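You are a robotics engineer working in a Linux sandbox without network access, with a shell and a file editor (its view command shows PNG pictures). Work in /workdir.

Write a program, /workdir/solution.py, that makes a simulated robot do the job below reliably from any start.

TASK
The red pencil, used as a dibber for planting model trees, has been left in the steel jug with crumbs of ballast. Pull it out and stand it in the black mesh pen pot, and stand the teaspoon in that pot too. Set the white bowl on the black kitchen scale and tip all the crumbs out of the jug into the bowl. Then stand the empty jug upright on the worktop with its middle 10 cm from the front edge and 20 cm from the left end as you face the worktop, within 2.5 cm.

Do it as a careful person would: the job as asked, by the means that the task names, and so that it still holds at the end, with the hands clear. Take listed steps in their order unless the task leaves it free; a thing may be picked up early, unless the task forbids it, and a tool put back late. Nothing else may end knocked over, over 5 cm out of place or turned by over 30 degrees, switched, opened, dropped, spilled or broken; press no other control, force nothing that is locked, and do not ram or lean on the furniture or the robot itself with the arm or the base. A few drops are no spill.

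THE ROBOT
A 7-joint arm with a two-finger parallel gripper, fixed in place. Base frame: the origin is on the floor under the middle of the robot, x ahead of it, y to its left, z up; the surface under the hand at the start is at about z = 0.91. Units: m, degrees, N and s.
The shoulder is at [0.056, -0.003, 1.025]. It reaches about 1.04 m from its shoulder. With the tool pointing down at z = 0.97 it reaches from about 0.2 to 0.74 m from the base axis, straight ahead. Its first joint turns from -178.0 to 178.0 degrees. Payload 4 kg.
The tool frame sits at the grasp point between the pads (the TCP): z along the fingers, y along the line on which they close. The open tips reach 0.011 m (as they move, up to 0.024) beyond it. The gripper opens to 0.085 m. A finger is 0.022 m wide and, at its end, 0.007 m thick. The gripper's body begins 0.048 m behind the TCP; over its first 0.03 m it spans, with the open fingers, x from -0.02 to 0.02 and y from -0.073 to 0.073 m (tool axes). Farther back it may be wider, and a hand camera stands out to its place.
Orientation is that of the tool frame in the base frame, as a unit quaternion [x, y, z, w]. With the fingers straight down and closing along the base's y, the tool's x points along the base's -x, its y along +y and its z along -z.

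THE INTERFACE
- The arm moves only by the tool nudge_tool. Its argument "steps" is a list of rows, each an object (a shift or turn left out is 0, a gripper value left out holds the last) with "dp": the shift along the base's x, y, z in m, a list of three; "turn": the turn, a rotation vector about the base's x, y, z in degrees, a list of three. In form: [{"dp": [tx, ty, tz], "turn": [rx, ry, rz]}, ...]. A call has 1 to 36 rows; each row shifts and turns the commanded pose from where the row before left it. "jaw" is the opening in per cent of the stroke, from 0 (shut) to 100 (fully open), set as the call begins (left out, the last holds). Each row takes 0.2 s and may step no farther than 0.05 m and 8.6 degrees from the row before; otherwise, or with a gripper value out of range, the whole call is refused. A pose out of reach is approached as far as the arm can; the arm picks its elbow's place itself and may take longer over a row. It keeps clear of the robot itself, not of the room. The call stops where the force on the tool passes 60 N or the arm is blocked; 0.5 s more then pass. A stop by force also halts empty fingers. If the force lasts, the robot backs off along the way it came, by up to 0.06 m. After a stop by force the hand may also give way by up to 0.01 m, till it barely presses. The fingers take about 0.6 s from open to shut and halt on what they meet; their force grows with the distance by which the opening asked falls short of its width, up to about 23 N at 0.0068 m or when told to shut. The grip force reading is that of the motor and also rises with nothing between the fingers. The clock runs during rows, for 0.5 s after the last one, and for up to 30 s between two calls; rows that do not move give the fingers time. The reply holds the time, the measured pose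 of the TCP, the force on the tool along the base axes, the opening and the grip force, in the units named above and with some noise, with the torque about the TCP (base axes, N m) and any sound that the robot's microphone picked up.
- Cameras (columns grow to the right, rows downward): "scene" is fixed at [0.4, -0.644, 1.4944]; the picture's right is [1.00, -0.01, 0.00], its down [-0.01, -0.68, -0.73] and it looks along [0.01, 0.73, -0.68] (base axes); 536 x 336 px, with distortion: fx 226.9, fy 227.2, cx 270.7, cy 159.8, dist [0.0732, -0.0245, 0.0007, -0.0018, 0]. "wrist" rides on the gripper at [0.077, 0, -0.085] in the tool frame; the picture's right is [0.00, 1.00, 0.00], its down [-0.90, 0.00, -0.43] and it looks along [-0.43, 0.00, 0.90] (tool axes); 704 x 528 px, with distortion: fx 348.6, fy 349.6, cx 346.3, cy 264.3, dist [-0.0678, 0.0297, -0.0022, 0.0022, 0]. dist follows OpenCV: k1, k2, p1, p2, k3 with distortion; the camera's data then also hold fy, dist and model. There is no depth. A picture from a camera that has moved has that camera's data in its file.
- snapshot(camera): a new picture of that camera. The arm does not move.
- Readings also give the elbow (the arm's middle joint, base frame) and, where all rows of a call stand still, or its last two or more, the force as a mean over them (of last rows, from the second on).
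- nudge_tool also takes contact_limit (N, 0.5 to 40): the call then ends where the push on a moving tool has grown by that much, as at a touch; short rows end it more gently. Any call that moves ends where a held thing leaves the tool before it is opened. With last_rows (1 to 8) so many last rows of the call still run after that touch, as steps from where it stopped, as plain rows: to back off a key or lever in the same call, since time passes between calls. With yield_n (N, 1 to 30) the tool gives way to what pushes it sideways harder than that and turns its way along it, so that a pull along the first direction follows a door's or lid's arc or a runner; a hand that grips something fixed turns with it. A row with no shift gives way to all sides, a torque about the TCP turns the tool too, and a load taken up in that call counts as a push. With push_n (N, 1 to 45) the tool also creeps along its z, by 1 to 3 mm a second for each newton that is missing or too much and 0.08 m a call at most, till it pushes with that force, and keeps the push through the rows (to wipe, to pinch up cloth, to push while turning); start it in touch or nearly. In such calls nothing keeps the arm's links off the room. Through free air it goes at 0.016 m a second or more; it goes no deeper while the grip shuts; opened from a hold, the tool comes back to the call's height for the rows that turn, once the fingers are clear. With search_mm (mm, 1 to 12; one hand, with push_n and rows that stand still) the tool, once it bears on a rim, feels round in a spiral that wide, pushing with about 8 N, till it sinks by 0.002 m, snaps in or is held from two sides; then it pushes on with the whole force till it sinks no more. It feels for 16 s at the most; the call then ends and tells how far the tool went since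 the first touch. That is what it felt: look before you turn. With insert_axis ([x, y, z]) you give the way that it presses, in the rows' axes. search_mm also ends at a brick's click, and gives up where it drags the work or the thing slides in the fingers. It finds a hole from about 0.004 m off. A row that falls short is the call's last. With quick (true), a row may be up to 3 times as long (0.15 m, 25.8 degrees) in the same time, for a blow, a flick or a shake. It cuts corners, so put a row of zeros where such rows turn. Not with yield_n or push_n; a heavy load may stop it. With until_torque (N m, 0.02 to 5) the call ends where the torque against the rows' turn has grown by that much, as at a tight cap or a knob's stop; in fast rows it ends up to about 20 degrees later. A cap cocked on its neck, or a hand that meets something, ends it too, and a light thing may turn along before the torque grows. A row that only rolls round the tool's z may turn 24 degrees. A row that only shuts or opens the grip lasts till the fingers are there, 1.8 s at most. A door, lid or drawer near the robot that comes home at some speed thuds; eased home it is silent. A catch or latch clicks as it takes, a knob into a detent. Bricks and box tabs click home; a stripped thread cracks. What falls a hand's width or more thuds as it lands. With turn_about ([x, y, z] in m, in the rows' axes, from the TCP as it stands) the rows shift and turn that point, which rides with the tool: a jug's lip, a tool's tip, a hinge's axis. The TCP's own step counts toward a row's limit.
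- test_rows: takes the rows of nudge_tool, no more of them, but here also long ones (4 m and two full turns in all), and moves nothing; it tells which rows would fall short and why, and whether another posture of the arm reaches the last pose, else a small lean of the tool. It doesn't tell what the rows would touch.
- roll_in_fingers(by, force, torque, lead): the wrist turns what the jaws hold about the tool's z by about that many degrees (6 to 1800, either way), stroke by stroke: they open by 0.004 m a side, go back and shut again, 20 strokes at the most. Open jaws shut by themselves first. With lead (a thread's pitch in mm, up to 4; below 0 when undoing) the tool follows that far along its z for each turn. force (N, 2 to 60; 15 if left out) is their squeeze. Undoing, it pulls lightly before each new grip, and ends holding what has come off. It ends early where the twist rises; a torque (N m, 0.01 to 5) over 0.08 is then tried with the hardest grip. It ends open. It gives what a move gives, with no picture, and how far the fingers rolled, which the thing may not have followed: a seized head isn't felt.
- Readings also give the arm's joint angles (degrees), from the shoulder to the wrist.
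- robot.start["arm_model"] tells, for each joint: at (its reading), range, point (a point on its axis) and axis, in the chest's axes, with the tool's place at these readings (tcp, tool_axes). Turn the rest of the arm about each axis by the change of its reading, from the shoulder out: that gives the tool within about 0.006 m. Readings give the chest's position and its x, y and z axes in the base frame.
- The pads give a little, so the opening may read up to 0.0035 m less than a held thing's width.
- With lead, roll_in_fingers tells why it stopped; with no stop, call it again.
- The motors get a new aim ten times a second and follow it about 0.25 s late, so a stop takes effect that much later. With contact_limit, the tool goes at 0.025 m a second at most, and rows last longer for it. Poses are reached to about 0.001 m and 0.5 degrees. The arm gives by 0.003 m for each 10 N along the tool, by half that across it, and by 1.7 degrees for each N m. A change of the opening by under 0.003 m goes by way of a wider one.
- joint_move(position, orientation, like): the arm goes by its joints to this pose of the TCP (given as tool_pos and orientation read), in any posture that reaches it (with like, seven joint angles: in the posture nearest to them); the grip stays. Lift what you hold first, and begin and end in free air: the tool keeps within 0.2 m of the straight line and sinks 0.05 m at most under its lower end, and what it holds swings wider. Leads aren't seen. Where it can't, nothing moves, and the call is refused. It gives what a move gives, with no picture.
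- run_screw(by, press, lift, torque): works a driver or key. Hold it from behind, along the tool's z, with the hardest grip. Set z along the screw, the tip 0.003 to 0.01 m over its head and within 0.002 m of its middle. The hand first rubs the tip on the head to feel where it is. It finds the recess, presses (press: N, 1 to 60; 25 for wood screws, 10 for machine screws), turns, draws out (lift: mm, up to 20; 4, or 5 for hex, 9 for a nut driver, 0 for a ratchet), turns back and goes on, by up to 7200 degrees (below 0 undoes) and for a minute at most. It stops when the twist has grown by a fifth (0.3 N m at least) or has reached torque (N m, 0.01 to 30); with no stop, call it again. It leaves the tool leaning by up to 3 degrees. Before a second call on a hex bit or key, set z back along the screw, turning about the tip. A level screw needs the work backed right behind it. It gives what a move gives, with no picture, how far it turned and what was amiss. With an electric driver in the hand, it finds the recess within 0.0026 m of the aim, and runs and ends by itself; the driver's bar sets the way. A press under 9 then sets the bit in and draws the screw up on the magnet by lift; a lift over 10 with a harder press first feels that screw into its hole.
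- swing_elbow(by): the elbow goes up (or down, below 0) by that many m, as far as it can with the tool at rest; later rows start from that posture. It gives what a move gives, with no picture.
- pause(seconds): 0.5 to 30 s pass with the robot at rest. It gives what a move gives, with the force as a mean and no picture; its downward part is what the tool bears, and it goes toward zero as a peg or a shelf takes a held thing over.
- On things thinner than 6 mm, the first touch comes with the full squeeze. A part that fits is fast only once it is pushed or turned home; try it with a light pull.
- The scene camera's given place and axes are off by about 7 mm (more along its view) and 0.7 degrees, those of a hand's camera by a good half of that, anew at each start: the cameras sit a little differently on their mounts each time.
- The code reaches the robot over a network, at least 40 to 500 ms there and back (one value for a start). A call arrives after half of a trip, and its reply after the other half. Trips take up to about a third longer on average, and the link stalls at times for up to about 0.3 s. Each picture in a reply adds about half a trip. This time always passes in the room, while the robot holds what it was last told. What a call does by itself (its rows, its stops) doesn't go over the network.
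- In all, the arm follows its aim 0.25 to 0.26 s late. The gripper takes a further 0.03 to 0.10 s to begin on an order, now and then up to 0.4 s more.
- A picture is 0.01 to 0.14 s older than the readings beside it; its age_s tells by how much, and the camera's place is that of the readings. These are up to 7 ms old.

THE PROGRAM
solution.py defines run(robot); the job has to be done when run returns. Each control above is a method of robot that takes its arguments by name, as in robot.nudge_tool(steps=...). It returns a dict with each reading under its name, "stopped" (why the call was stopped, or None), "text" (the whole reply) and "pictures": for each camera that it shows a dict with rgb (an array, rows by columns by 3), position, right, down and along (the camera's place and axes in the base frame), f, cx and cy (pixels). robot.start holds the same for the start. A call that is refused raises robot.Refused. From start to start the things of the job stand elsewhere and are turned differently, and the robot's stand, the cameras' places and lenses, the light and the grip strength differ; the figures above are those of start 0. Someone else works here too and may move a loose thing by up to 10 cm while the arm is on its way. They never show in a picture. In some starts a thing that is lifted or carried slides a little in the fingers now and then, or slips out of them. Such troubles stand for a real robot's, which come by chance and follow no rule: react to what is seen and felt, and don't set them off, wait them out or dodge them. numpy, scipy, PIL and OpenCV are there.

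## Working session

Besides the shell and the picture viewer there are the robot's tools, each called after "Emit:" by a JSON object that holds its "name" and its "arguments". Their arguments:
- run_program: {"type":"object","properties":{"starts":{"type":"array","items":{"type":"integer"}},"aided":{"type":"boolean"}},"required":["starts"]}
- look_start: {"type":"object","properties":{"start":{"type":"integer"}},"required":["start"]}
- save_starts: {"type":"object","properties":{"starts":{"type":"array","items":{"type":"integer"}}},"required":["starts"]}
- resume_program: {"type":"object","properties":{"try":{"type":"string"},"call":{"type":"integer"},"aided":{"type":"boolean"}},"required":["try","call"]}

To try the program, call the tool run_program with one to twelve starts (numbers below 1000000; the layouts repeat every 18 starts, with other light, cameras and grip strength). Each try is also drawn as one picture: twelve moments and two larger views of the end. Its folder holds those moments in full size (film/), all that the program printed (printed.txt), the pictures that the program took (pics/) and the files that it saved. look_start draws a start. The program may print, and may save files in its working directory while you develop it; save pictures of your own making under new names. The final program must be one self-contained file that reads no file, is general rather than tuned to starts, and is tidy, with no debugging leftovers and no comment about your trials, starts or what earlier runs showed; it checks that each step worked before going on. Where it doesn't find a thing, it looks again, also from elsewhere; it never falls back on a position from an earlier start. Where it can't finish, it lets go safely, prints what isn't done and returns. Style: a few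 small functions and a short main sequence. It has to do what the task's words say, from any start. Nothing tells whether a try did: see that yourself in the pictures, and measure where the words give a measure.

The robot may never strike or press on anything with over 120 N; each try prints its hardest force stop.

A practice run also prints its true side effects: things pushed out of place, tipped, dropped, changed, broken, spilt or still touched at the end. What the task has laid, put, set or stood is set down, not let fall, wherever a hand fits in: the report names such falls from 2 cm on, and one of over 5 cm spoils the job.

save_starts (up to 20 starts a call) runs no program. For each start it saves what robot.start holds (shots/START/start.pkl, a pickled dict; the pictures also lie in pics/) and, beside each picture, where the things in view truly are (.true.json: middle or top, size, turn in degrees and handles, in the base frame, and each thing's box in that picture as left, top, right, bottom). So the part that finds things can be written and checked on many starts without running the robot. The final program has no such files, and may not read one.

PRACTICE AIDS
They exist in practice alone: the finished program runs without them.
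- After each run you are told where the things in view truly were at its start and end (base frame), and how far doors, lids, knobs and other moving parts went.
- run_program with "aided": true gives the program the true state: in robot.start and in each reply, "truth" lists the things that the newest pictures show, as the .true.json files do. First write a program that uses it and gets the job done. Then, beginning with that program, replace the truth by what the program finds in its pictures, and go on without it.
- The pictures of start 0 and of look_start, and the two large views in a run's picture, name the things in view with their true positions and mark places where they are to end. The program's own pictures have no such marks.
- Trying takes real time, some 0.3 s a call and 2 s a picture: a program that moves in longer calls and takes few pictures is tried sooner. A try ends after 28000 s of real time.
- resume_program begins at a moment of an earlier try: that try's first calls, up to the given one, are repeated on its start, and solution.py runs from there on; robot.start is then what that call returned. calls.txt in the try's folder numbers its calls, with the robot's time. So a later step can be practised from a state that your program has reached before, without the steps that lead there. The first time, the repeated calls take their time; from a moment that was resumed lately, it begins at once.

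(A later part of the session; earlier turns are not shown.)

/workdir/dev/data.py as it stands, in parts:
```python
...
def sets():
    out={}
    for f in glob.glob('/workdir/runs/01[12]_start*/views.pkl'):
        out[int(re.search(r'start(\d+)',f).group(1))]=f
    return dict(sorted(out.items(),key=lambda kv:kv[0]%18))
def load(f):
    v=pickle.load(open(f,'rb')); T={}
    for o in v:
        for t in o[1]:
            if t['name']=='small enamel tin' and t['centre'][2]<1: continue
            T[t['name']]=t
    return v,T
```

```bash
cd /workdir && cat src/m0.py dev/common.py dev/data.py dev/t_find.py dev/t_pen.py
```

```text
import itertools
import time, warnings
warnings.simplefilter('ignore')
import cv2
import numpy as np
from scipy.spatial.transform import Rotation as Rot

UP = np.array([0.0, 0.0, 1.0])
TOP = 0.91

def unit(v):
    return np.asarray(v, float) / np.linalg.norm(v, axis=-1, keepdims=True)

def heading(degrees):
    return np.array([np.cos(np.radians(degrees)), np.sin(np.radians(degrees)), 0.0])

def bearing(v):
    return np.degrees(np.arctan2(v[1], v[0]))

def slant(toward, tilt):
    """The direction that leans from straight down toward a heading."""
    return heading(toward) * np.sin(np.radians(tilt)) - UP * np.cos(np.radians(tilt))

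def frame(origin, z, y):
    pose = np.eye(4)
    z = unit(z)
    x = unit(np.cross(y, z))
    pose[:3] = np.column_stack([x, np.cross(z, x), z, origin])
    return pose

def shifted(pose, by):
    pose = pose.copy()
    pose[..., :3, 3] += by
    return pose

def turned(pose, axis, degrees, about):
    move = np.eye(4)
    move[:3, :3] = Rot.from_rotvec(unit(axis) * degrees, degrees=True).as_matrix()
    move[:3, 3] = about - move[:3, :3] @ about
    return move @ pose

def carried(pose, points):
    """Points of a pose's frame in the base frame."""
    return np.asarray(points) @ np.swapaxes(pose[..., :3, :3], -1, -2) + pose[..., None, :3, 3]

def through(keys, step=0.03, angle=7.0):
    """Poses in small steps along straight lines through the key poses."""
    path = [keys[0]]
    for a, b in zip(keys, keys[1:]):
        shift = b[:3, 3] - a[:3, 3]
        turn = Rot.from_matrix(b[:3, :3] @ a[:3, :3].T).as_rotvec(degrees=True)
        count = int(max(np.linalg.norm(shift) / step, np.linalg.norm(turn) / angle)) + 1
        parts = np.arange(1, count + 1)[:, None] / count
        poses = shifted(np.tile(a, (count, 1, 1)), parts * shift)
        poses[:, :3, :3] = Rot.from_rotvec(parts * turn, degrees=True).as_matrix() @ a[:3, :3]
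        path.extend(poses)

def hand_balls(gap):
    """Balls (x, y, z, radius) in the tool frame that cover the hand behind its pads."""
    side = [(0, gap / 2 + 0.004, -0.008, 0.012), (0, gap / 2 + 0.012, -0.034, 0.020),
            (0, gap / 3 + 0.028, -0.055, 0.019), (0, gap / 8 + 0.045, -0.080, 0.020),
            (0.063, 0.024, -0.167, 0.027)]
    middle = [(0, 0, -0.078, 0.028), (0.089, 0, -0.108, 0.025), (0.058, 0, -0.125, 0.015)]
    body = [(0, 0, z, 0.043) for z in np.arange(-0.135, -0.32, -0.035)]
    return np.vstack([side, np.multiply(side, [1, -1, 1, 1]), middle, body])

def ball_joint(turns, last):
    """Z-Y-Z angles that change smoothly along a path."""
    angles = turns.as_euler('ZYZ', degrees=True)
    first = np.unwrap(angles[:, 0], period=180)
    if last is not None:
        first -= 180 * np.round(angles[0, 2] / 180)
    flips = np.round((first - angles[:, 0]) / 180)
    return np.column_stack([first, angles[:, 1] * (-1) ** flips, np.unwrap(angles[:, 2] + 180 * flips, period=360)])

class Room:
    def __init__(self, camera):
        self.front = 0.34
        self.camera = camera
        self.posts = {}

    def clearance(self, centres, radii, ignore=()):
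        x, z = centres[..., 0] - self.front, centres[..., 2]
        def corner(a, b):
            return np.hypot(np.maximum(a, 0), np.maximum(b, 0)) + np.minimum(np.maximum(a, b), 0)
        gaps = [corner(-x, z - TOP), 0.59 - x, corner(0.25 - x, TOP + 0.50 - z)]
        gaps += [TOP + 0.72 - z, corner(np.linalg.norm(centres[..., :2] - self.camera[:2], axis=-1) - 0.05, self.camera[2] - 0.04 - z)]
        for name, posts in self.posts.items():
            if name not in ignore:
                gaps += [corner(np.hypot(centres[..., 0] - px, centres[..., 1] - py) - r, z - top) for px, py, r, top in posts]
        return (np.min(gaps, 0) - radii).min(-1)

class Arm:
    def __init__(self, robot, room):
        self.robot, self.room, self.reading = robot, room, robot.start
        model = robot.start['arm_model']
        points = np.array(model['point'] + [model['tcp']])
        self.shoulder = np.array(robot.start['chest position']) + [*points[0, :2], points[1, 2]]
        self.bones = np.linalg.norm(np.diff(points[1::2], axis=0), axis=1)
        self.limits = np.array(model['range'])

    @property
    def pose(self):
        axes = Rot.from_quat(self.reading['orientation']).as_matrix()
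        return frame(self.reading['tool_pos'], axes[:, 2], axes[:, 1])

    @property
    def joints(self):
        return np.array(self.reading['joint angles'])

    def forward(self, joints):
        upper = Rot.from_euler('ZYZ', joints[:, :3] * [1, 1, -1], degrees=True)
        fore = upper * Rot.from_euler('Y', joints[:, 3:4], degrees=True)
        tool = fore * Rot.from_euler('ZYZ', joints[:, 4:] * [-1, 1, -1] + [0, 0, 180], degrees=True)
        elbows = self.shoulder + self.bones[0] * upper.apply(UP)
        poses = np.tile(np.eye(4), (len(joints), 1, 1))
        poses[:, :3, :3] = tool.as_matrix()
        poses[:, :3, 3] = elbows + self.bones[1] * fore.apply(UP) + self.bones[2] * tool.apply(UP)
        return elbows, poses

    def inverse(self, path, swivel):
        """The two joint paths (wrist bent either way) for a tool path, with the elbow swivelled from the top."""
        a, b, c = self.bones
        reach = path[:, :3, 3] - c * path[:, :3, 2] - self.shoulder
        span = np.linalg.norm(reach, axis=1)
        bend = np.arccos(np.clip((span ** 2 - a * a - b * b) / (2 * a * b), -1, 1))
        lean = np.arccos(reach[:, 2] / span) - np.arctan2(b * np.sin(bend), a + b * np.cos(bend))
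        upper = Rot.from_rotvec(unit(reach) * swivel, degrees=True) * Rot.from_euler('ZY', np.column_stack([np.arctan2(reach[:, 1], reach[:, 0]), lean]))
        wrist = (upper * Rot.from_euler('Y', bend[:, None])).inv() * Rot.from_matrix(path[:, :3, :3])
        joints = np.column_stack([ball_joint(upper, 0), np.degrees(bend), ball_joint(wrist, None)]) * [1, 1, -1, 1, -1, 1, -1] + [0, 0, 0, 0, 0, 0, 180]
        both = np.array([joints, joints * [1, 1, 1, 1, 1, -1, 1] + [0, 0, 0, 0, 180, 0, 180]])
        return both - 360 * np.round(both.mean(1, keepdims=True) / 360)

    def clearance(self, joints, balls, ignore=()):
        elbows, poses = self.forward(joints)
        wrists = poses[:, :3, 3] - self.bones[2] * poses[:, :3, 2]
        forearm = elbows[:, None] + np.linspace(0, 1, 6)[:, None] * (wrists - elbows)[:, None]
        centres = np.concatenate([carried(poses, balls[:, :3]), forearm], 1)
        return self.room.clearance(centres, np.r_[balls[:, 3], [0.055] * 6], ignore)

    def rate(self, path, balls, ignore=()):
        best = (np.inf, None)
        for joints in np.concatenate([self.inverse(path, swivel) for swivel in (0, -30, 30)]):
            spare = np.minimum(joints - self.limits[:, 0] - [0, 0, 0, 12, 0, 0, 0], self.limits[:, 1] - joints).min()
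            if spare < 3: continue
            gap = self.clearance(joints, balls, ignore).min()
            cost = 3 / spare + 0.01 / max(gap, 1e-4) + np.abs(np.diff(joints, axis=0)).max(initial=0) / 40 + np.abs(joints[0] - self.joints).max() / 400 + abs(joints[0, 2]) / 300
            if cost < best[0]: best = cost, joints[0], gap, spare
        return best

    def travel(self, pose, posture, balls):
        """A joint move that keeps clear of everything, by way of one other posture if need be."""
        start = self.joints
        rng = np.random.default_rng(0)
        middle = (start + posture) / 2
        vias = [middle] + list(np.clip(middle + rng.normal(size=(250, 7)) * [10, 20, 0, 20, 30, 35, 30] + [0, -12, 0, 0, 0, 0, 0], *(self.limits.T * 0.95)))
        def cost(via):
            joints = np.vstack([np.linspace(start, via, 16), np.linspace(via, posture, 16)])
            gaps = self.clearance(joints, balls)
            wanted = np.minimum(0.06, np.minimum(gaps[0] + np.arange(32) * 0.004, gaps[-1] + np.arange(32)[::-1] * 0.004))
            return 200 * np.max(wanted - gaps) + (np.abs(via - start).max() + np.abs(via - posture).max() + 0.3 * np.abs(via - middle).max()) / 200
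        via = min(vias, key=cost)
        print('travel', round(cost(via), 2), start.round(), via.round(), posture.round())
        stops = [q for a, b in ((start, via), (via, posture)) for q in np.linspace(a, b, int(np.abs(b - a).max() / 70) + 2)[1:]]
        poses = list(self.forward(np.array(stops))[1][:-1]) + [pose]
        for q, p in zip(stops, poses):
            t = time.time()
            self.reading = self.robot.joint_move(position=p[:3, 3].tolist(), orientation=Rot.from_matrix(p[:3, :3]).as_quat().tolist(), like=q.tolist())
            print('   jm', self.reading['t'], self.joints, self.reading['stopped'], round(time.time() - t, 1))

    def follow(self, *keys, step=0.03, angle=7.0, **options):
        path = through([self.pose, *keys], step, angle)
        turns = Rot.from_matrix(path[1:, :3, :3] @ np.swapaxes(path[:-1, :3, :3], 1, 2)).as_rotvec(degrees=True)
        rows = [{'dp': shift.tolist(), 'turn': turn.tolist()} for shift, turn in zip(np.diff(path[:, :3, 3], axis=0), turns)]
        for first in range(0, len(rows), 36):
            self.reading = self.robot.nudge_tool(steps=rows[first:first + 36], **options)
            if self.reading['stopped']:
                print('STOP', self.reading['stopped']); return False
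        if 'out of reach' in self.reading['text']: print(self.reading['text'])
        return True

    def jaw(self, gap):
        self.reading = self.robot.nudge_tool(steps=[{}] * 4, jaw=min(100, gap / 0.085 * 100))
        return self.reading['finger_gap']
from data import *
import time
exec(open('/workdir/src/g0.py').read()); exec(open('/workdir/src/p0.py').read())
np.set_printoptions(precision=1,suppress=True,linewidth=200)
M=pickle.load(open('/workdir/dev/mounts.pkl','rb'))
def getviews(s):
    v,T=load(sets()[s]); m0,m=M[s]
    a=np.vstack([o[0]['rgb'][::4,::4].reshape(-1,3) for o in v]).astype(float)
    wood=np.median(a[(a[:,0]>1.45*a[:,2])&(a[:,0]<2.3*a[:,2])&(a[:,1]>0.68*a[:,0])&(a[:,0]>70)],0)
    return [View(o[0],frame(o[0]['position'],o[0]['along'],o[0]['down'])@inv(m0),o[2],m,wood) for o in v],T
def show(view,items=()):
    im=np.uint8(np.clip(view.rgb*[165,126,90],0,255))[...,::-1].copy(); im[view.clear<0.5]+=np.uint8([40,0,0])
    for pts in items:
        for p in view.project(pts): 
            if abs(p).max()<2000: cv2.circle(im,np.int32(p*16),16,(0,255,0),-1,cv2.LINE_AA,4)
    return im
NAMES={'jug':'ballast jug','pen pot':'pen pot','bowl':'mixing bowl','scale':'kitchen scale','teaspoon':'teaspoon','tins':'small enamel tin','box':'lid'}
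def true_pose(thing,T):
    if thing.name=='worktop corner':
        c=T['kitchen scale']['centre']; return c[0]-0.213+0.0,c[1]+0.55,0
    t=T.get(NAMES.get(thing.name))
    if t is None: return None
    c=np.array(t['centre'])-(0.021*heading(t['yaw']) if thing.name=='jug' else 0)
    return c[0],c[1],t['yaw']+(90 if thing.name=='scale' else 0)
import pickle,glob,numpy as np,sys,re
sys.path.insert(0,'/workdir')
def sets():
    out={}
    for f in glob.glob('/workdir/runs/01[12]_start*/views.pkl'):
        out[int(re.search(r'start(\d+)',f).group(1))]=f
    return dict(sorted(out.items(),key=lambda kv:kv[0]%18))
def load(f):
    v=pickle.load(open(f,'rb')); T={}
    for o in v:
        for t in o[1]:
            if t['name']=='small enamel tin' and t['centre'][2]<1: continue
            T[t['name']]=t
    return v,T
from common import *
from multiprocessing import Pool
cv2.setNumThreads(1)
things=[globals()[n] for n in sys.argv[1:]]
def one(s):
    views,T=getviews(s); o=f'{s:2d}'
    for th in things:
        t=time.time(); r=search(th,views[:6]); sc,P=r[0]; tp=true_pose(th,T)
        other=[a for a,Q in r if np.linalg.norm((Q-P)[:2,3])>0.02]
        e=np.r_[(P[:2,3]-tp[:2])*1e3,(bearing(P[:3,0])-tp[2]+180)%360-180] if tp else np.r_[P[:2,3]*1e3,0]
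        o+=f' | {th.name[:4]} {sc:.2f}/{max(other+[0]):.2f} {e[0]:+5.1f} {e[1]:+5.1f}'+(f' {e[2]:+3.0f}' if len(th.yaws)>1 else '')
    return o+f' {time.time()-t:.1f}s'
with Pool(2) as p: print('\n'.join(p.map(one,list(sets()))))
from common import *
for s in sets():
    views,T=getviews(s); t=T['pencil']; o=''
    for vs in (views[:6],views[3:]):
        r=search(PENCIL,vs); sc,P=r[0]; e=inv(P)@[*t['centre'],1]
        other=[a for a,Q in r if np.linalg.norm((Q-P)[:2,3])>0.04]
        o+=f" | n{len(slanting(vs))} {sc:.2f}/{max(other+[0]):.2f} err {e[:3]*1e3} yaw {(bearing(P[:3,0])-t['yaw']+90)%180-90:+.1f} slope {np.degrees(np.arcsin(-P[2,0])):.1f}"
    print(s,o,'true slope',round(np.degrees(np.arcsin((t['foot_top_z'][1]-t['foot_top_z'][0]-0.006)/0.172))))
```

```bash
cd /workdir && cat solution.py | sed -n '195,260p'; cat lay.py; cat shots/6/pics/*scene*.true.json | head -c 5000; ls shots/6 shots/6/pics runs; cat src/g0.py | head -60
```

```text
def pick_best(arm,opts,balls,ignore=()):
    res=[(arm.rate(through(k),balls,ignore),k) for k in opts]
    (c,*rest),k=min(res,key=lambda x:x[0][0]); print('best',round(c,2),rest); return k,rest[0]
import pickle
def campose(p):
    return frame(p['position'],p['along'],p['down'])
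def run(robot):
    r=robot.start; room=Room(r['pictures']['scene']['position']); arm=Arm(robot,room)
    room.posts['all']=[(0.65,y,0.3,1.06) for y in np.arange(-0.8,0.6,0.2)]
    mount=np.linalg.inv(arm.pose)@campose(r['pictures']['wrist'])
    out=[(r['pictures']['wrist'],r['truth'],r['finger_gap'],arm.pose)]
    def view(c,head,tilt):
        T=frame(c,slant(head,tilt),-heading(head))@np.linalg.inv(mount)
        x=arm.rate(T[None],hand_balls(0)); 
        if x[0]>5: print('skip',c,x); return
        try: arm.travel(T,x[1],hand_balls(0))
        except robot.Refused as e: print('refused',c,arm.joints,x); return
        s=robot.snapshot(camera='wrist'); out.append((s['pictures']['wrist'],s['truth'],arm.reading['finger_gap'],arm.pose))
    arm.jaw(0)
    for x,y,z in ((0.42,-0.52,1.30),(0.52,-0.28,1.30),(0.41,-0.05,1.32),(0.53,0.15,1.30),(0.45,0.36,1.30)):
        view([x,y,z],y*60,10)
    view([0.50,0.30,1.28],-70,10)
    T={t['name']:t for o in out for t in o[1]}
    c=np.array(T['ballast jug']['centre'])
    view([c[0]-0.05,c[1]+0.02,1.27],20,5)
    pickle.dump(out,open('views.pkl','wb')); print(len(out),arm.reading['t'])
import json,pickle,numpy as np
def layout(s):
    T={}
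    for c in ('scene','wrist'):
        for t in json.load(open(f'/workdir/shots/{s%18}/pics/000_{c}.true.json'))['things']: T[t['name']]=t
    return T
if __name__=='__main__':
  for s in range(18):
    T=layout(s); o=f'{s:2d}'
    for n,k in (('kitchen scale','sc'),('pen pot','pot'),('mixing bowl','bowl'),('ballast jug','jug'),('pencil','pen'),('teaspoon','sp')):
        t=T.get(n)
        o+=f" {k} "+('-' if t is None else f"{t['centre'][0]:.2f},{t['centre'][1]:+.2f}"+(f",{t['yaw']:+4.0f}" if k in('pen','sp','sc') else ''))
    t=T.get('teaspoon')
    if t:
        h=np.array(t['centre'][:2])-0.04*np.array([np.cos(np.radians(t['yaw'])),np.sin(np.radians(t['yaw']))])-[0.06,0]
        o+=f" r={np.hypot(*h):.2f} rel={(t['yaw']-np.degrees(np.arctan2(h[1],h[0]))+180)%360-180:+.0f}"
    print(o,[n for n in T if not any(k in n for k in('scale','pot','bowl','jug','pencil','spoon','worktop'))])
{"time_s": 0.0, "things": [{"name": "pencil", "centre": [0.575, 0.29, 1.033], "size": [0.172, 0.008, 0.008], "yaw": -95.0, "tilt": 22, "foot_top_z": [1.001, 1.065], "box": [452, 110, 476, 144]}, {"name": "pen pot", "centre": [0.401, 0.174, 0.959], "size": [0.08, 0.08, 0.098], "yaw": 57.0, "tilt": 0, "foot_top_z": [0.91, 1.008], "box": [379, 127, 413, 156]}, {"name": "teaspoon", "centre": [0.389, -0.523, 0.917], "size": [0.14, 0.029, 0.014], "yaw": -154.0, "tilt": 0, "foot_top_z": [0.91, 0.924], "handles": [[0.406, -0.515, 0.917]], "box": [293, 305, 340, 320]}, {"name": "mixing bowl", "centre": [0.665, -0.227, 0.944], "size": [0.15, 0.148, 0.068], "yaw": 90.0, "tilt": 0, "foot_top_z": [0.91, 0.978], "box": [421, 247, 484, 310]}, {"name": "kitchen scale pan", "top": [0.566, 0.0, 0.928], "size": [0.146, 0.14], "yaw": -90.0}, {"name": "ballast jug", "centre": [0.594, 0.23, 0.968], "size": [0.14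, 0.096, 0.116], "yaw": -40.0, "tilt": 0, "foot_top_z": [0.91, 1.026], "handles": [[0.646, 0.186, 0.984]], "box": [424, 129, 474, 166]}, {"name": "kitchen scale tare button", "centre": [0.462, -0.055, 0.929], "handles": [[0.462, -0.055, 0.931]], "moves": "slides", "axis": [0.0, 0.0, -1.0], "now": -0.0, "shut_open": [0.0, 0.002]}, {"name": "kitchen scale", "centre": [0.548, 0.0, 0.919], "size": [0.17, 0.22, 0.018], "yaw": -90.0, "tilt": 0, "foot_top_z": [0.91, 0.928], "box": [381, 167, 454, 232]}, {"name": "small enamel tin", "centre": [0.57, 0.398, 1.018], "size": [0.074, 0.074, 0.072], "yaw": 180.0, "tilt": 0, "foot_top_z": [0.982, 1.054], "box": [445, 100, 481, 126]}]}runs:
002_start1
003_start4
004_start4
005_start4
006_start15
007_start15
008_start3
009_start3
010_start16
010_start3
010_start5
011_start10
011_start11
011_start12
011_start17
011_start6
011_start8
012_start18
012_start19
012_start20
012_start21
012_start22
012_start23
012_start25
012_start27
012_start31
012_start32
012_start33
012_start34

shots/6:
pics
start.pkl

shots/6/pics:
000_scene.json
000_scene.png
000_scene.true.json
000_wrist.json
000_wrist.png
000_wrist.true.json
import cv2
import numpy as np
from scipy.optimize import least_squares
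from scipy.spatial.transform import Rotation as Rot

inv = np.linalg.inv
UP = np.array([0.0, 0.0, 1.0])
TOP = 0.91

def unit(v):
    return np.asarray(v, float) / np.linalg.norm(v, axis=-1, keepdims=True)

def heading(degrees):
    angle = np.radians(degrees)
    return np.stack([np.cos(angle), np.sin(angle), 0 * angle], -1)

def bearing(v):
    return np.degrees(np.arctan2(v[1], v[0]))

def slant(toward, tilt):
    """The direction that leans from straight down toward a heading."""
    return heading(toward) * np.sin(np.radians(tilt)) - UP * np.cos(np.radians(tilt))

def frame(origin, z, y):
    pose = np.eye(4)
    z = unit(z)
    x = unit(np.cross(y, z))
    pose[:3] = np.column_stack([x, np.cross(z, x), z, origin])
    return pose

def motion(six):
    """The pose, or poses, for a shift and a rotation vector in degrees."""
    six = np.asarray(six, float)
    pose = np.tile(np.eye(4), six.shape[:-1] + (1, 1))
    pose[..., :3, :3] = Rot.from_rotvec(six[..., 3:], degrees=True).as_matrix()
    pose[..., :3, 3] = six[..., :3]
    return pose

def shifted(pose, by):
    pose = pose.copy()
    pose[..., :3, 3] += by
    return pose

def turned(pose, axis, degrees, about):
    return shifted(motion([0, 0, 0, *unit(axis) * degrees]) @ shifted(pose, -about), about)

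def carried(pose, points):
    """Points of a pose's frame in the base frame."""
    return np.asarray(points) @ np.swapaxes(pose[..., :3, :3], -1, -2) + pose[..., None, :3, 3]

def hand_balls(gap):
    """Balls (x, y, z, radius) in the tool frame that cover the hand behind its pads."""
    side = [(0, gap / 2 + 0.004, -0.008, 0.012), (0, gap / 2 + 0.012, -0.034, 0.020),
            (0, gap / 3 + 0.028, -0.055, 0.019), (0, gap / 8 + 0.045, -0.080, 0.020),
            (0.063, 0.024, -0.167, 0.027)]
    middle = [(0, 0, -0.078, 0.028), (0.089, 0, -0.108, 0.025), (0.058, 0, -0.125, 0.015)]
    body = [(0, 0, z, 0.043) for z in np.arange(-0.135, -0.32, -0.035)]
    return np.vstack([side, np.multiply(side, [1, -1, 1, 1]), middle, body])
```

Emit:
{"name": "look_start", "arguments": {"start": 6}}

```text
t: 0.0
tool_pos: [0.3725, 0.0549, 1.229]
orientation: [0.001, 1.0, 0.0, 0.001]
ft_force: [1.0, -0.4, -0.5]
moment: [-0.01, 0.01, -0.03]
finger_gap: 0.0854
gripper_force: 0.1
joint angles: [116.3, -17.0, 80.0, 72.1, 17.9, 109.9, 149.5]
elbow: [0.124, -0.1008, 1.4312]
chest position: [0.0001, -0.0001, 1.0251]
chest axes: [[1.0, -0.0004, 0.0], [0.0004, 1.0, 0.0], [0.0, 0.0, 1.0]]
pictures: runs/013_start6/pics/000_scene.png, runs/013_start6/pics/000_wrist.png
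```

View /workdir/runs/013_start6/pics/000_scene.png

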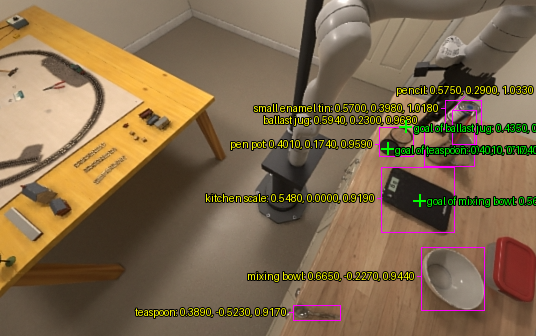

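```bash
cd /workdir && python lay.py; ls runs/011_start6 runs/011_start6/* | head -40; cat runs/011_start6/printed.txt | tail -5; cat grid.py
```

```text
 0 sc 0.60,+0.05, -90 pot 0.42,+0.04 bowl 0.55,-0.19 jug 0.75,+0.25 pen 0.67,+0.40,-131 sp 0.45,-0.46, -18 r=0.57 rel=+33 []
 1 sc - pot 0.47,+0.16 bowl 0.51,-0.48 jug 0.74,+0.18 pen 0.67,+0.30,-131 sp 0.44,-0.28, -85 r=0.44 rel=-53 []
 2 sc 0.55,+0.00, -90 pot 0.50,+0.20 bowl 0.66,-0.36 jug 0.70,+0.20 pen 0.62,+0.35,-131 sp 0.35,-0.47,-103 r=0.53 rel=-48 ['small enamel tin']
 3 sc 0.55,+0.00, -90 pot 0.38,+0.20 bowl 0.63,-0.26 jug 0.61,+0.18 pen 0.62,+0.35,-131 sp 0.52,-0.48,-156 r=0.68 rel=-113 []
 4 sc 0.60,+0.00, -90 pot 0.45,+0.17 bowl 0.68,-0.21 jug 0.73,+0.19 pen 0.67,+0.35,-131 sp 0.44,-0.44,+137 r=0.62 rel=-174 ['small enamel tin']
 5 sc 0.60,-0.05, -90 pot 0.42,+0.13 bowl 0.61,-0.32 jug 0.72,+0.15 pen 0.67,+0.30,-131 sp 0.51,-0.64, +60 r=0.80 rel=+117 []
 6 sc 0.55,+0.00, -90 pot 0.40,+0.17 bowl 0.67,-0.23 jug 0.59,+0.23 pen 0.57,+0.29, -95 sp 0.39,-0.52,-154 r=0.62 rel=-100 ['small enamel tin']
 7 sc - pot 0.44,+0.17 bowl 0.65,-0.27 jug 0.72,+0.18 pen 0.67,+0.35,-131 sp 0.47,-0.41, -32 r=0.55 rel=+14 ['small enamel tin']
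 8 sc 0.65,+0.00, -90 pot 0.49,+0.20 bowl 0.64,-0.21 jug 0.63,+0.23 pen 0.72,+0.35,-131 sp 0.54,-0.39, -22 r=0.58 rel=+18 []
 9 sc 0.55,+0.00, -90 pot 0.43,+0.16 bowl 0.43,-0.20 jug 0.59,+0.23 pen 0.57,+0.29,-102 sp 0.48,-0.60, +24 r=0.73 rel=+82 []
10 sc - pot 0.44,+0.17 bowl 0.56,-0.20 jug 0.65,+0.25 pen 0.63,+0.27, -79 sp 0.41,-0.25,-100 r=0.41 rel=-70 []
11 sc - pot 0.49,+0.12 bowl 0.55,-0.32 jug 0.72,+0.17 pen 0.67,+0.30,-131 sp 0.75,-0.37,+110 r=0.81 rel=+140 ['small enamel tin']
12 sc 0.55,+0.00, -90 pot 0.37,+0.03 bowl 0.49,-0.43 jug 0.62,+0.26 pen 0.57,+0.34, -91 sp - ['small enamel tin']
13 sc 0.60,+0.00, -90 pot 0.49,+0.15 bowl 0.77,-0.29 jug 0.71,+0.19 pen 0.67,+0.35,-131 sp 0.43,-0.51,-120 r=0.62 rel=-69 []
14 sc 0.60,+0.00, -90 pot 0.52,+0.19 bowl 0.55,-0.26 jug 0.75,+0.24 pen 0.67,+0.35,-131 sp 0.44,-0.53, +63 r=0.67 rel=+120 []
15 sc 0.55,-0.05, -90 pot 0.37,-0.11 bowl 0.53,-0.39 jug 0.61,+0.13 pen 0.62,+0.30,-131 sp 0.36,-0.26, +86 r=0.42 rel=+131 []
16 sc 0.55,+0.00, -90 pot 0.41,+0.19 bowl 0.65,-0.27 jug 0.68,+0.20 pen 0.62,+0.35,-131 sp 0.44,-0.44,-113 r=0.56 rel=-67 ['small enamel tin']
17 sc 0.55,-0.05, -90 pot 0.39,+0.10 bowl 0.50,-0.26 jug 0.57,+0.19 pen 0.57,+0.24,-109 sp 0.46,-0.50, +55 r=0.65 rel=+109 []
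runs/011_start6/calls.txt
runs/011_start6/film.png
runs/011_start6/printed.txt
runs/011_start6/solution.py
runs/011_start6/views.pkl

runs/011_start6:
calls.txt
film
film.png
pics
printed.txt
solution.py
views.pkl

runs/011_start6/film:
00_0s.png
01_8s.png
02_8s.png
03_13s.png
04_13s.png
05_20s.png
06_20s.png
07_27s.png
08_27s.png
09_32s.png
10_32s.png
11_34s.png

runs/011_start6/pics:
000_scene.json
000_scene.png
000_wrist.json
000_wrist.png
008_wrist.json
008_wrist.png
011_wrist.json
011_wrist.png
016_wrist.json
016_wrist.png
refused [0.41, -0.05, 1.32] [-41.4   5.4  -2.5  85.5 -14.8  56.3  26.5] (np.float64(0.22685973968584594), array([-13.99315732, -20.8597418 ,   0.        , 103.46589436,
        -7.21152601,  62.5502741 ,  12.22294302]), np.float64(0.11612670552878662), np.float64(41.534105636892434))
7 34.3
import sys,cv2,numpy as np
# grid.py out cols scale files[:x0,y0,x1,y1]
out,cols,sc=sys.argv[1],int(sys.argv[2]),float(sys.argv[3])
ims=[]
for f in sys.argv[4:]:
    c=None
    if ':' in f: f,c=f.split(':')
    im=cv2.imread(f)
    if c: x0,y0,x1,y1=map(int,c.split(',')); im=im[y0:y1,x0:x1]
    im=cv2.resize(im,None,fx=sc,fy=sc,interpolation=cv2.INTER_CUBIC if sc>1 else cv2.INTER_AREA)
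    cv2.putText(im,'/'.join(f.split('/')[-3::2])[-28:-4],(3,14),0,0.45,(0,255,255),1); ims.append(im)
h=max(i.shape[0] for i in ims); w=max(i.shape[1] for i in ims)
ims=[cv2.copyMakeBorder(i,0,h-i.shape[0],0,w-i.shape[1],0) for i in ims]
while len(ims)%cols: ims.append(np.zeros_like(ims[0]))
cv2.imwrite(out,np.vstack([np.hstack(ims[i:i+cols]) for i in range(0,len(ims),cols)]))
```

```bash
cd /workdir && ls runs/011_start6/pics runs/012_start27/pics runs/011_start10/pics | grep png | tr '\n' ' '; f(){ ls runs/$1/pics/*wrist.png | tail -${2:-1} | head -1; }; python grid.py /tmp/a.png 3 0.75 $(f 011_start6) $(f 012_start27) $(f 011_start10) $(f 011_start12) $(f 011_start17) $(f 011_start8); python - <<'E'
import sys; sys.path.insert(0,'/workdir/dev')
from data import *
for s,f in sets().items():
    if s%18 in (6,9,10,12,17,8,3):
        T=load(f)[1]; print(s,[(k,T[k]['centre'],T[k]['yaw'],T[k].get('tilt'),T[k]['foot_top_z']) for k in ('pencil','ballast jug','small enamel tin')])
E
```

```text
000_scene.png 000_wrist.png 008_wrist.png 011_wrist.png 015_wrist.png 019_wrist.png 022_wrist.png 026_wrist.png 030_wrist.png 000_scene.png 000_wrist.png 008_wrist.png 011_wrist.png 016_wrist.png 020_wrist.png 023_wrist.png 027_wrist.png 000_scene.png 000_wrist.png 008_wrist.png 012_wrist.png 016_wrist.png 019_wrist.png 023_wrist.png 027_wrist.png 21 [('pencil', [0.617, 0.349, 0.914], -131.0, 112, [0.909, 0.919]), ('ballast jug', [0.61, 0.18, 0.968], -40.0, 0, [0.91, 1.026]), ('small enamel tin', [0.57, 0.398, 1.018], -180.0, 0, [0.982, 1.054])]
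6 [('pencil', [0.575, 0.29, 1.033], -95.0, 22, [1.001, 1.065]), ('ballast jug', [0.594, 0.23, 0.968], -40.0, 0, [0.91, 1.026]), ('small enamel tin', [0.57, 0.398, 1.018], 180.0, 0, [0.982, 1.054])]
8 [('pencil', [0.717, 0.348, 0.914], -131.0, 112, [0.909, 0.919]), ('ballast jug', [0.633, 0.235, 0.968], -40.0, 0, [0.91, 1.026]), ('small enamel tin', [0.67, 0.398, 1.018], 180.0, 0, [0.982, 1.054])]
27 [('pencil', [0.575, 0.29, 1.033], -102.0, 20, [1.004, 1.063]), ('ballast jug', [0.587, 0.229, 0.968], -40.0, 0, [0.91, 1.026]), ('small enamel tin', [0.57, 0.398, 1.018], 180.0, 0, [0.982, 1.054])]
10 [('pencil', [0.634, 0.271, 0.986], -79.0, 56, [0.913, 1.06]), ('ballast jug', [0.653, 0.253, 0.968], -40.0, 0, [0.91, 1.026]), ('small enamel tin', [0.62, 0.398, 1.018], 180.0, 0, [0.982, 1.054])]
12 [('pencil', [0.572, 0.34, 1.051], -91.0, 20, [1.023, 1.079]), ('ballast jug', [0.623, 0.258, 0.968], -40.0, 0, [0.91, 1.026]), ('small enamel tin', [0.57, 0.398, 1.018], 180.0, 0, [0.982, 1.054])]
17 [('pencil', [0.571, 0.243, 1.032], -109.0, 28, [0.991, 1.074]), ('ballast jug', [0.574, 0.191, 0.968], -40.0, 0, [0.91, 1.026]), ('small enamel tin', [0.57, 0.348, 1.018], 180.0, 0, [0.982, 1.054])]
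```

View /tmp/a.png

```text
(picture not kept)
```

```bash
cd /workdir && cat src/ex1.py && cat runs/010_start3/printed.txt | cut -c1-170 | grep -v "jm\|travel" | tail -30; cat shots/6/pics/000_wrist.json | head -c 900
```

```text
def inv(T): return np.linalg.inv(T)
def jug_balls():
    b=[(0.028*np.cos(a)*k,0.028*np.sin(a)*k,z,0.021) for a in np.radians(np.arange(0,360,45)) for z,k in ((0.02,1),(0.05,0.9),(0.075,0.8),(0.097,0.7))]
    return np.array(b+[(0.075,0,0.07,0.025),(0.06,0,0.05,0.02),(-0.04,0,0.108,0.008)])
def with_held(gap,grip,balls):
    b=balls.copy(); b[:,:3]=carried(inv(grip),balls[:,:3]); return np.vstack([hand_balls(gap),b])
def pour_poses(B,side,toward,tilts,h0=0.03):
    lip=(0.047 if side==180 else 0.038)*heading(side)+0.113*UP; out=[]
    for t in tilts:
        w=np.radians(max(t-6,1)); h=h0+max(0,min(0.116*np.cos(w),0.06/np.tan(w)))
        L=B-0.015*heading(toward)+h*UP
        T=frame([0,0,0],UP,heading(toward-side+90)); T=shifted(T,L-carried(T,[lip])[0])
        out.append(turned(T,heading(toward+90),t,L))
    return out
def rim_grip(b,beta,s):
    n=unit(heading(b)+0.1*UP); dn=unit(0.1*heading(b)-UP); z=dn*np.cos(np.radians(beta))+heading(b+90)*np.sin(np.radians(beta))
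    return frame(0.036*heading(b)+(0.112+0.002)*UP,z,s*n)
def neck_grip(h,beta,s): return frame(0.102*UP,slant(h,beta),s*heading(h+90))
def do_bowl(arm,robot,room):
    r=robot.start; B=np.array(truth(r,'mixing bowl')['centre']); S=np.array(truth(r,'kitchen scale pan')['top'])
    opts=[]
    for b in range(0,360,30):
        for s in (1,-1):
            G=frame(B+0.067*heading(b)+(0.034-0.014)*UP,slant(b+180,22),s*slant(b,68)); H=shifted(G,S-B+0.034*UP)
            opts.append([shifted(G,-0.06*G[:3,2]),G,shifted(G,0.045*UP),shifted(H,0.027*UP),H])
    k,q=pick_best(arm,opts,hand_balls(0.035))
    arm.jaw(0.035); arm.travel(k[0],q,hand_balls(0.035)); robot.snapshot(camera='wrist'); N='mixing bowl'
    arm.follow(k[1],contact_limit=5); rep('down',arm.reading,N); arm.jaw(0); rep('shut',arm.reading,N)
    arm.follow(k[2],step=0.01); rep('lift',robot.pause(seconds=1),N); robot.snapshot(camera='wrist')
    arm.follow(k[3]); arm.follow(shifted(k[4],-0.01*UP),contact_limit=3); rep('set',arm.reading,N)
    arm.jaw(0.035); arm.follow(shifted(arm.pose,-0.07*arm.pose[:3,2])); rep('off',arm.reading,N)
    arm.follow(shifted(arm.pose,[-0.03,0,0.06]))
    room.posts['bowl']=[(S[0],S[1],0.075,0.996)]
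    return S+0.068*UP
down 10.8 gap 0.0852 M [0.0, 0.0, -0.02] ([0.61, 0.18, 0.968], -40.0, 0) [ -21.   33.  -68.  122.  114.   49. -112.]
shut 12.6 gap 0.0789 M [0.03, 0.01, 0.0] ([0.61, 0.18, 0.968], -40.0, 0) [ -21.   33.  -68.  122.  114.   49. -112.]
lift 14.0 gap 0.0789 M [0.02, 0.02, 0.02] ([0.61, 0.18, 1.068], -40.0, 0) [-31.  21. -76. 111.  87.  39. -87.]
there 29.6 gap 0.0819 M [-0.05, 0.04, -0.02] ([0.523, 0.115, 1.089], 15.0, 17) [ 27.  22.  66. 105. -69.  96. 123.]
tilt30 34.6 gap 0.0819 M [0.01, 0.02, 0.04] ([0.518, 0.102, 1.083], 16.0, 14) [ 48.  21.  74.  88. -45.  89.  97.]
tilt50 38.9 gap 0.0819 M [0.07, 0.02, 0.01] ([0.514, 0.092, 1.082], 12.0, 33) [ 54.  29.  77.  76. -34.  96.  87.]
tilt60 42.9 gap 0.0819 M [0.08, -0.02, 0.0] ([0.513, 0.087, 1.082], 9.0, 44) [ 56.  34.  78.  70. -29. 100.  85.]
tilt70 46.7 gap 0.0819 M [0.11, -0.03, 0.01] ([0.512, 0.082, 1.084], 5.0, 53) [ 55.  39.  78.  64. -24. 105.  82.]
tilt80 50.6 gap 0.0819 M [0.1, -0.03, -0.01] ([0.51, 0.077, 1.087], 0.0, 63) [ 55.  44.  77.  58. -19. 110.  82.]
tilt90 54.4 gap 0.0819 M [0.14, -0.03, -0.02] ([0.508, 0.075, 1.09], -7.0, 73) [ 55.  50.  78.  54. -15. 114.  82.]
tilt100 58.4 gap 0.0819 M [0.15, -0.04, 0.01] ([0.507, 0.071, 1.094], -13.0, 83) [ 55.  55.  78.  50. -10. 117.  83.]
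tilt60 63.7 gap 0.0819 M [0.05, -0.01, 0.02] ([0.512, 0.086, 1.082], 9.0, 44) [ 56.  34.  77.  70. -28. 100.  84.]
tilt0 70.2 gap 0.0819 M [-0.07, 0.02, 0.0] ([0.524, 0.115, 1.09], 16.0, 17) [ 25.  21.  63. 105. -69.  96. 123.]
tilt50 76.0 gap 0.0819 M [0.05, 0.0, 0.04] ([0.514, 0.094, 1.081], 12.0, 33) [ 54.  28.  75.  76. -32.  95.  86.]
tilt90 81.5 gap 0.0819 M [0.11, -0.04, -0.03] ([0.51, 0.074, 1.09], -7.0, 73) [ 54.  49.  76.  53. -14. 114.  81.]
tilt0 89.4 gap 0.0819 M [-0.1, 0.01, 0.04] ([0.522, 0.115, 1.091], 15.0, 17) [ 26.  21.  64. 106. -69.  95. 123.]
{"position": [0.2959, 0.0557, 1.3131], "right": [0.0002, 1.0, 0.0006], "down": [0.9015, -0.0005, 0.4329], "along": [0.4329, 0.0004, -0.9015], "f": 348.6, "cx": 346.3, "cy": 264.3, "fy": 349.6, "dist": [-0.0678, 0.0297, -0.0022, 0.0022, 0], "model": "radial", "age_s": 0.047}
```

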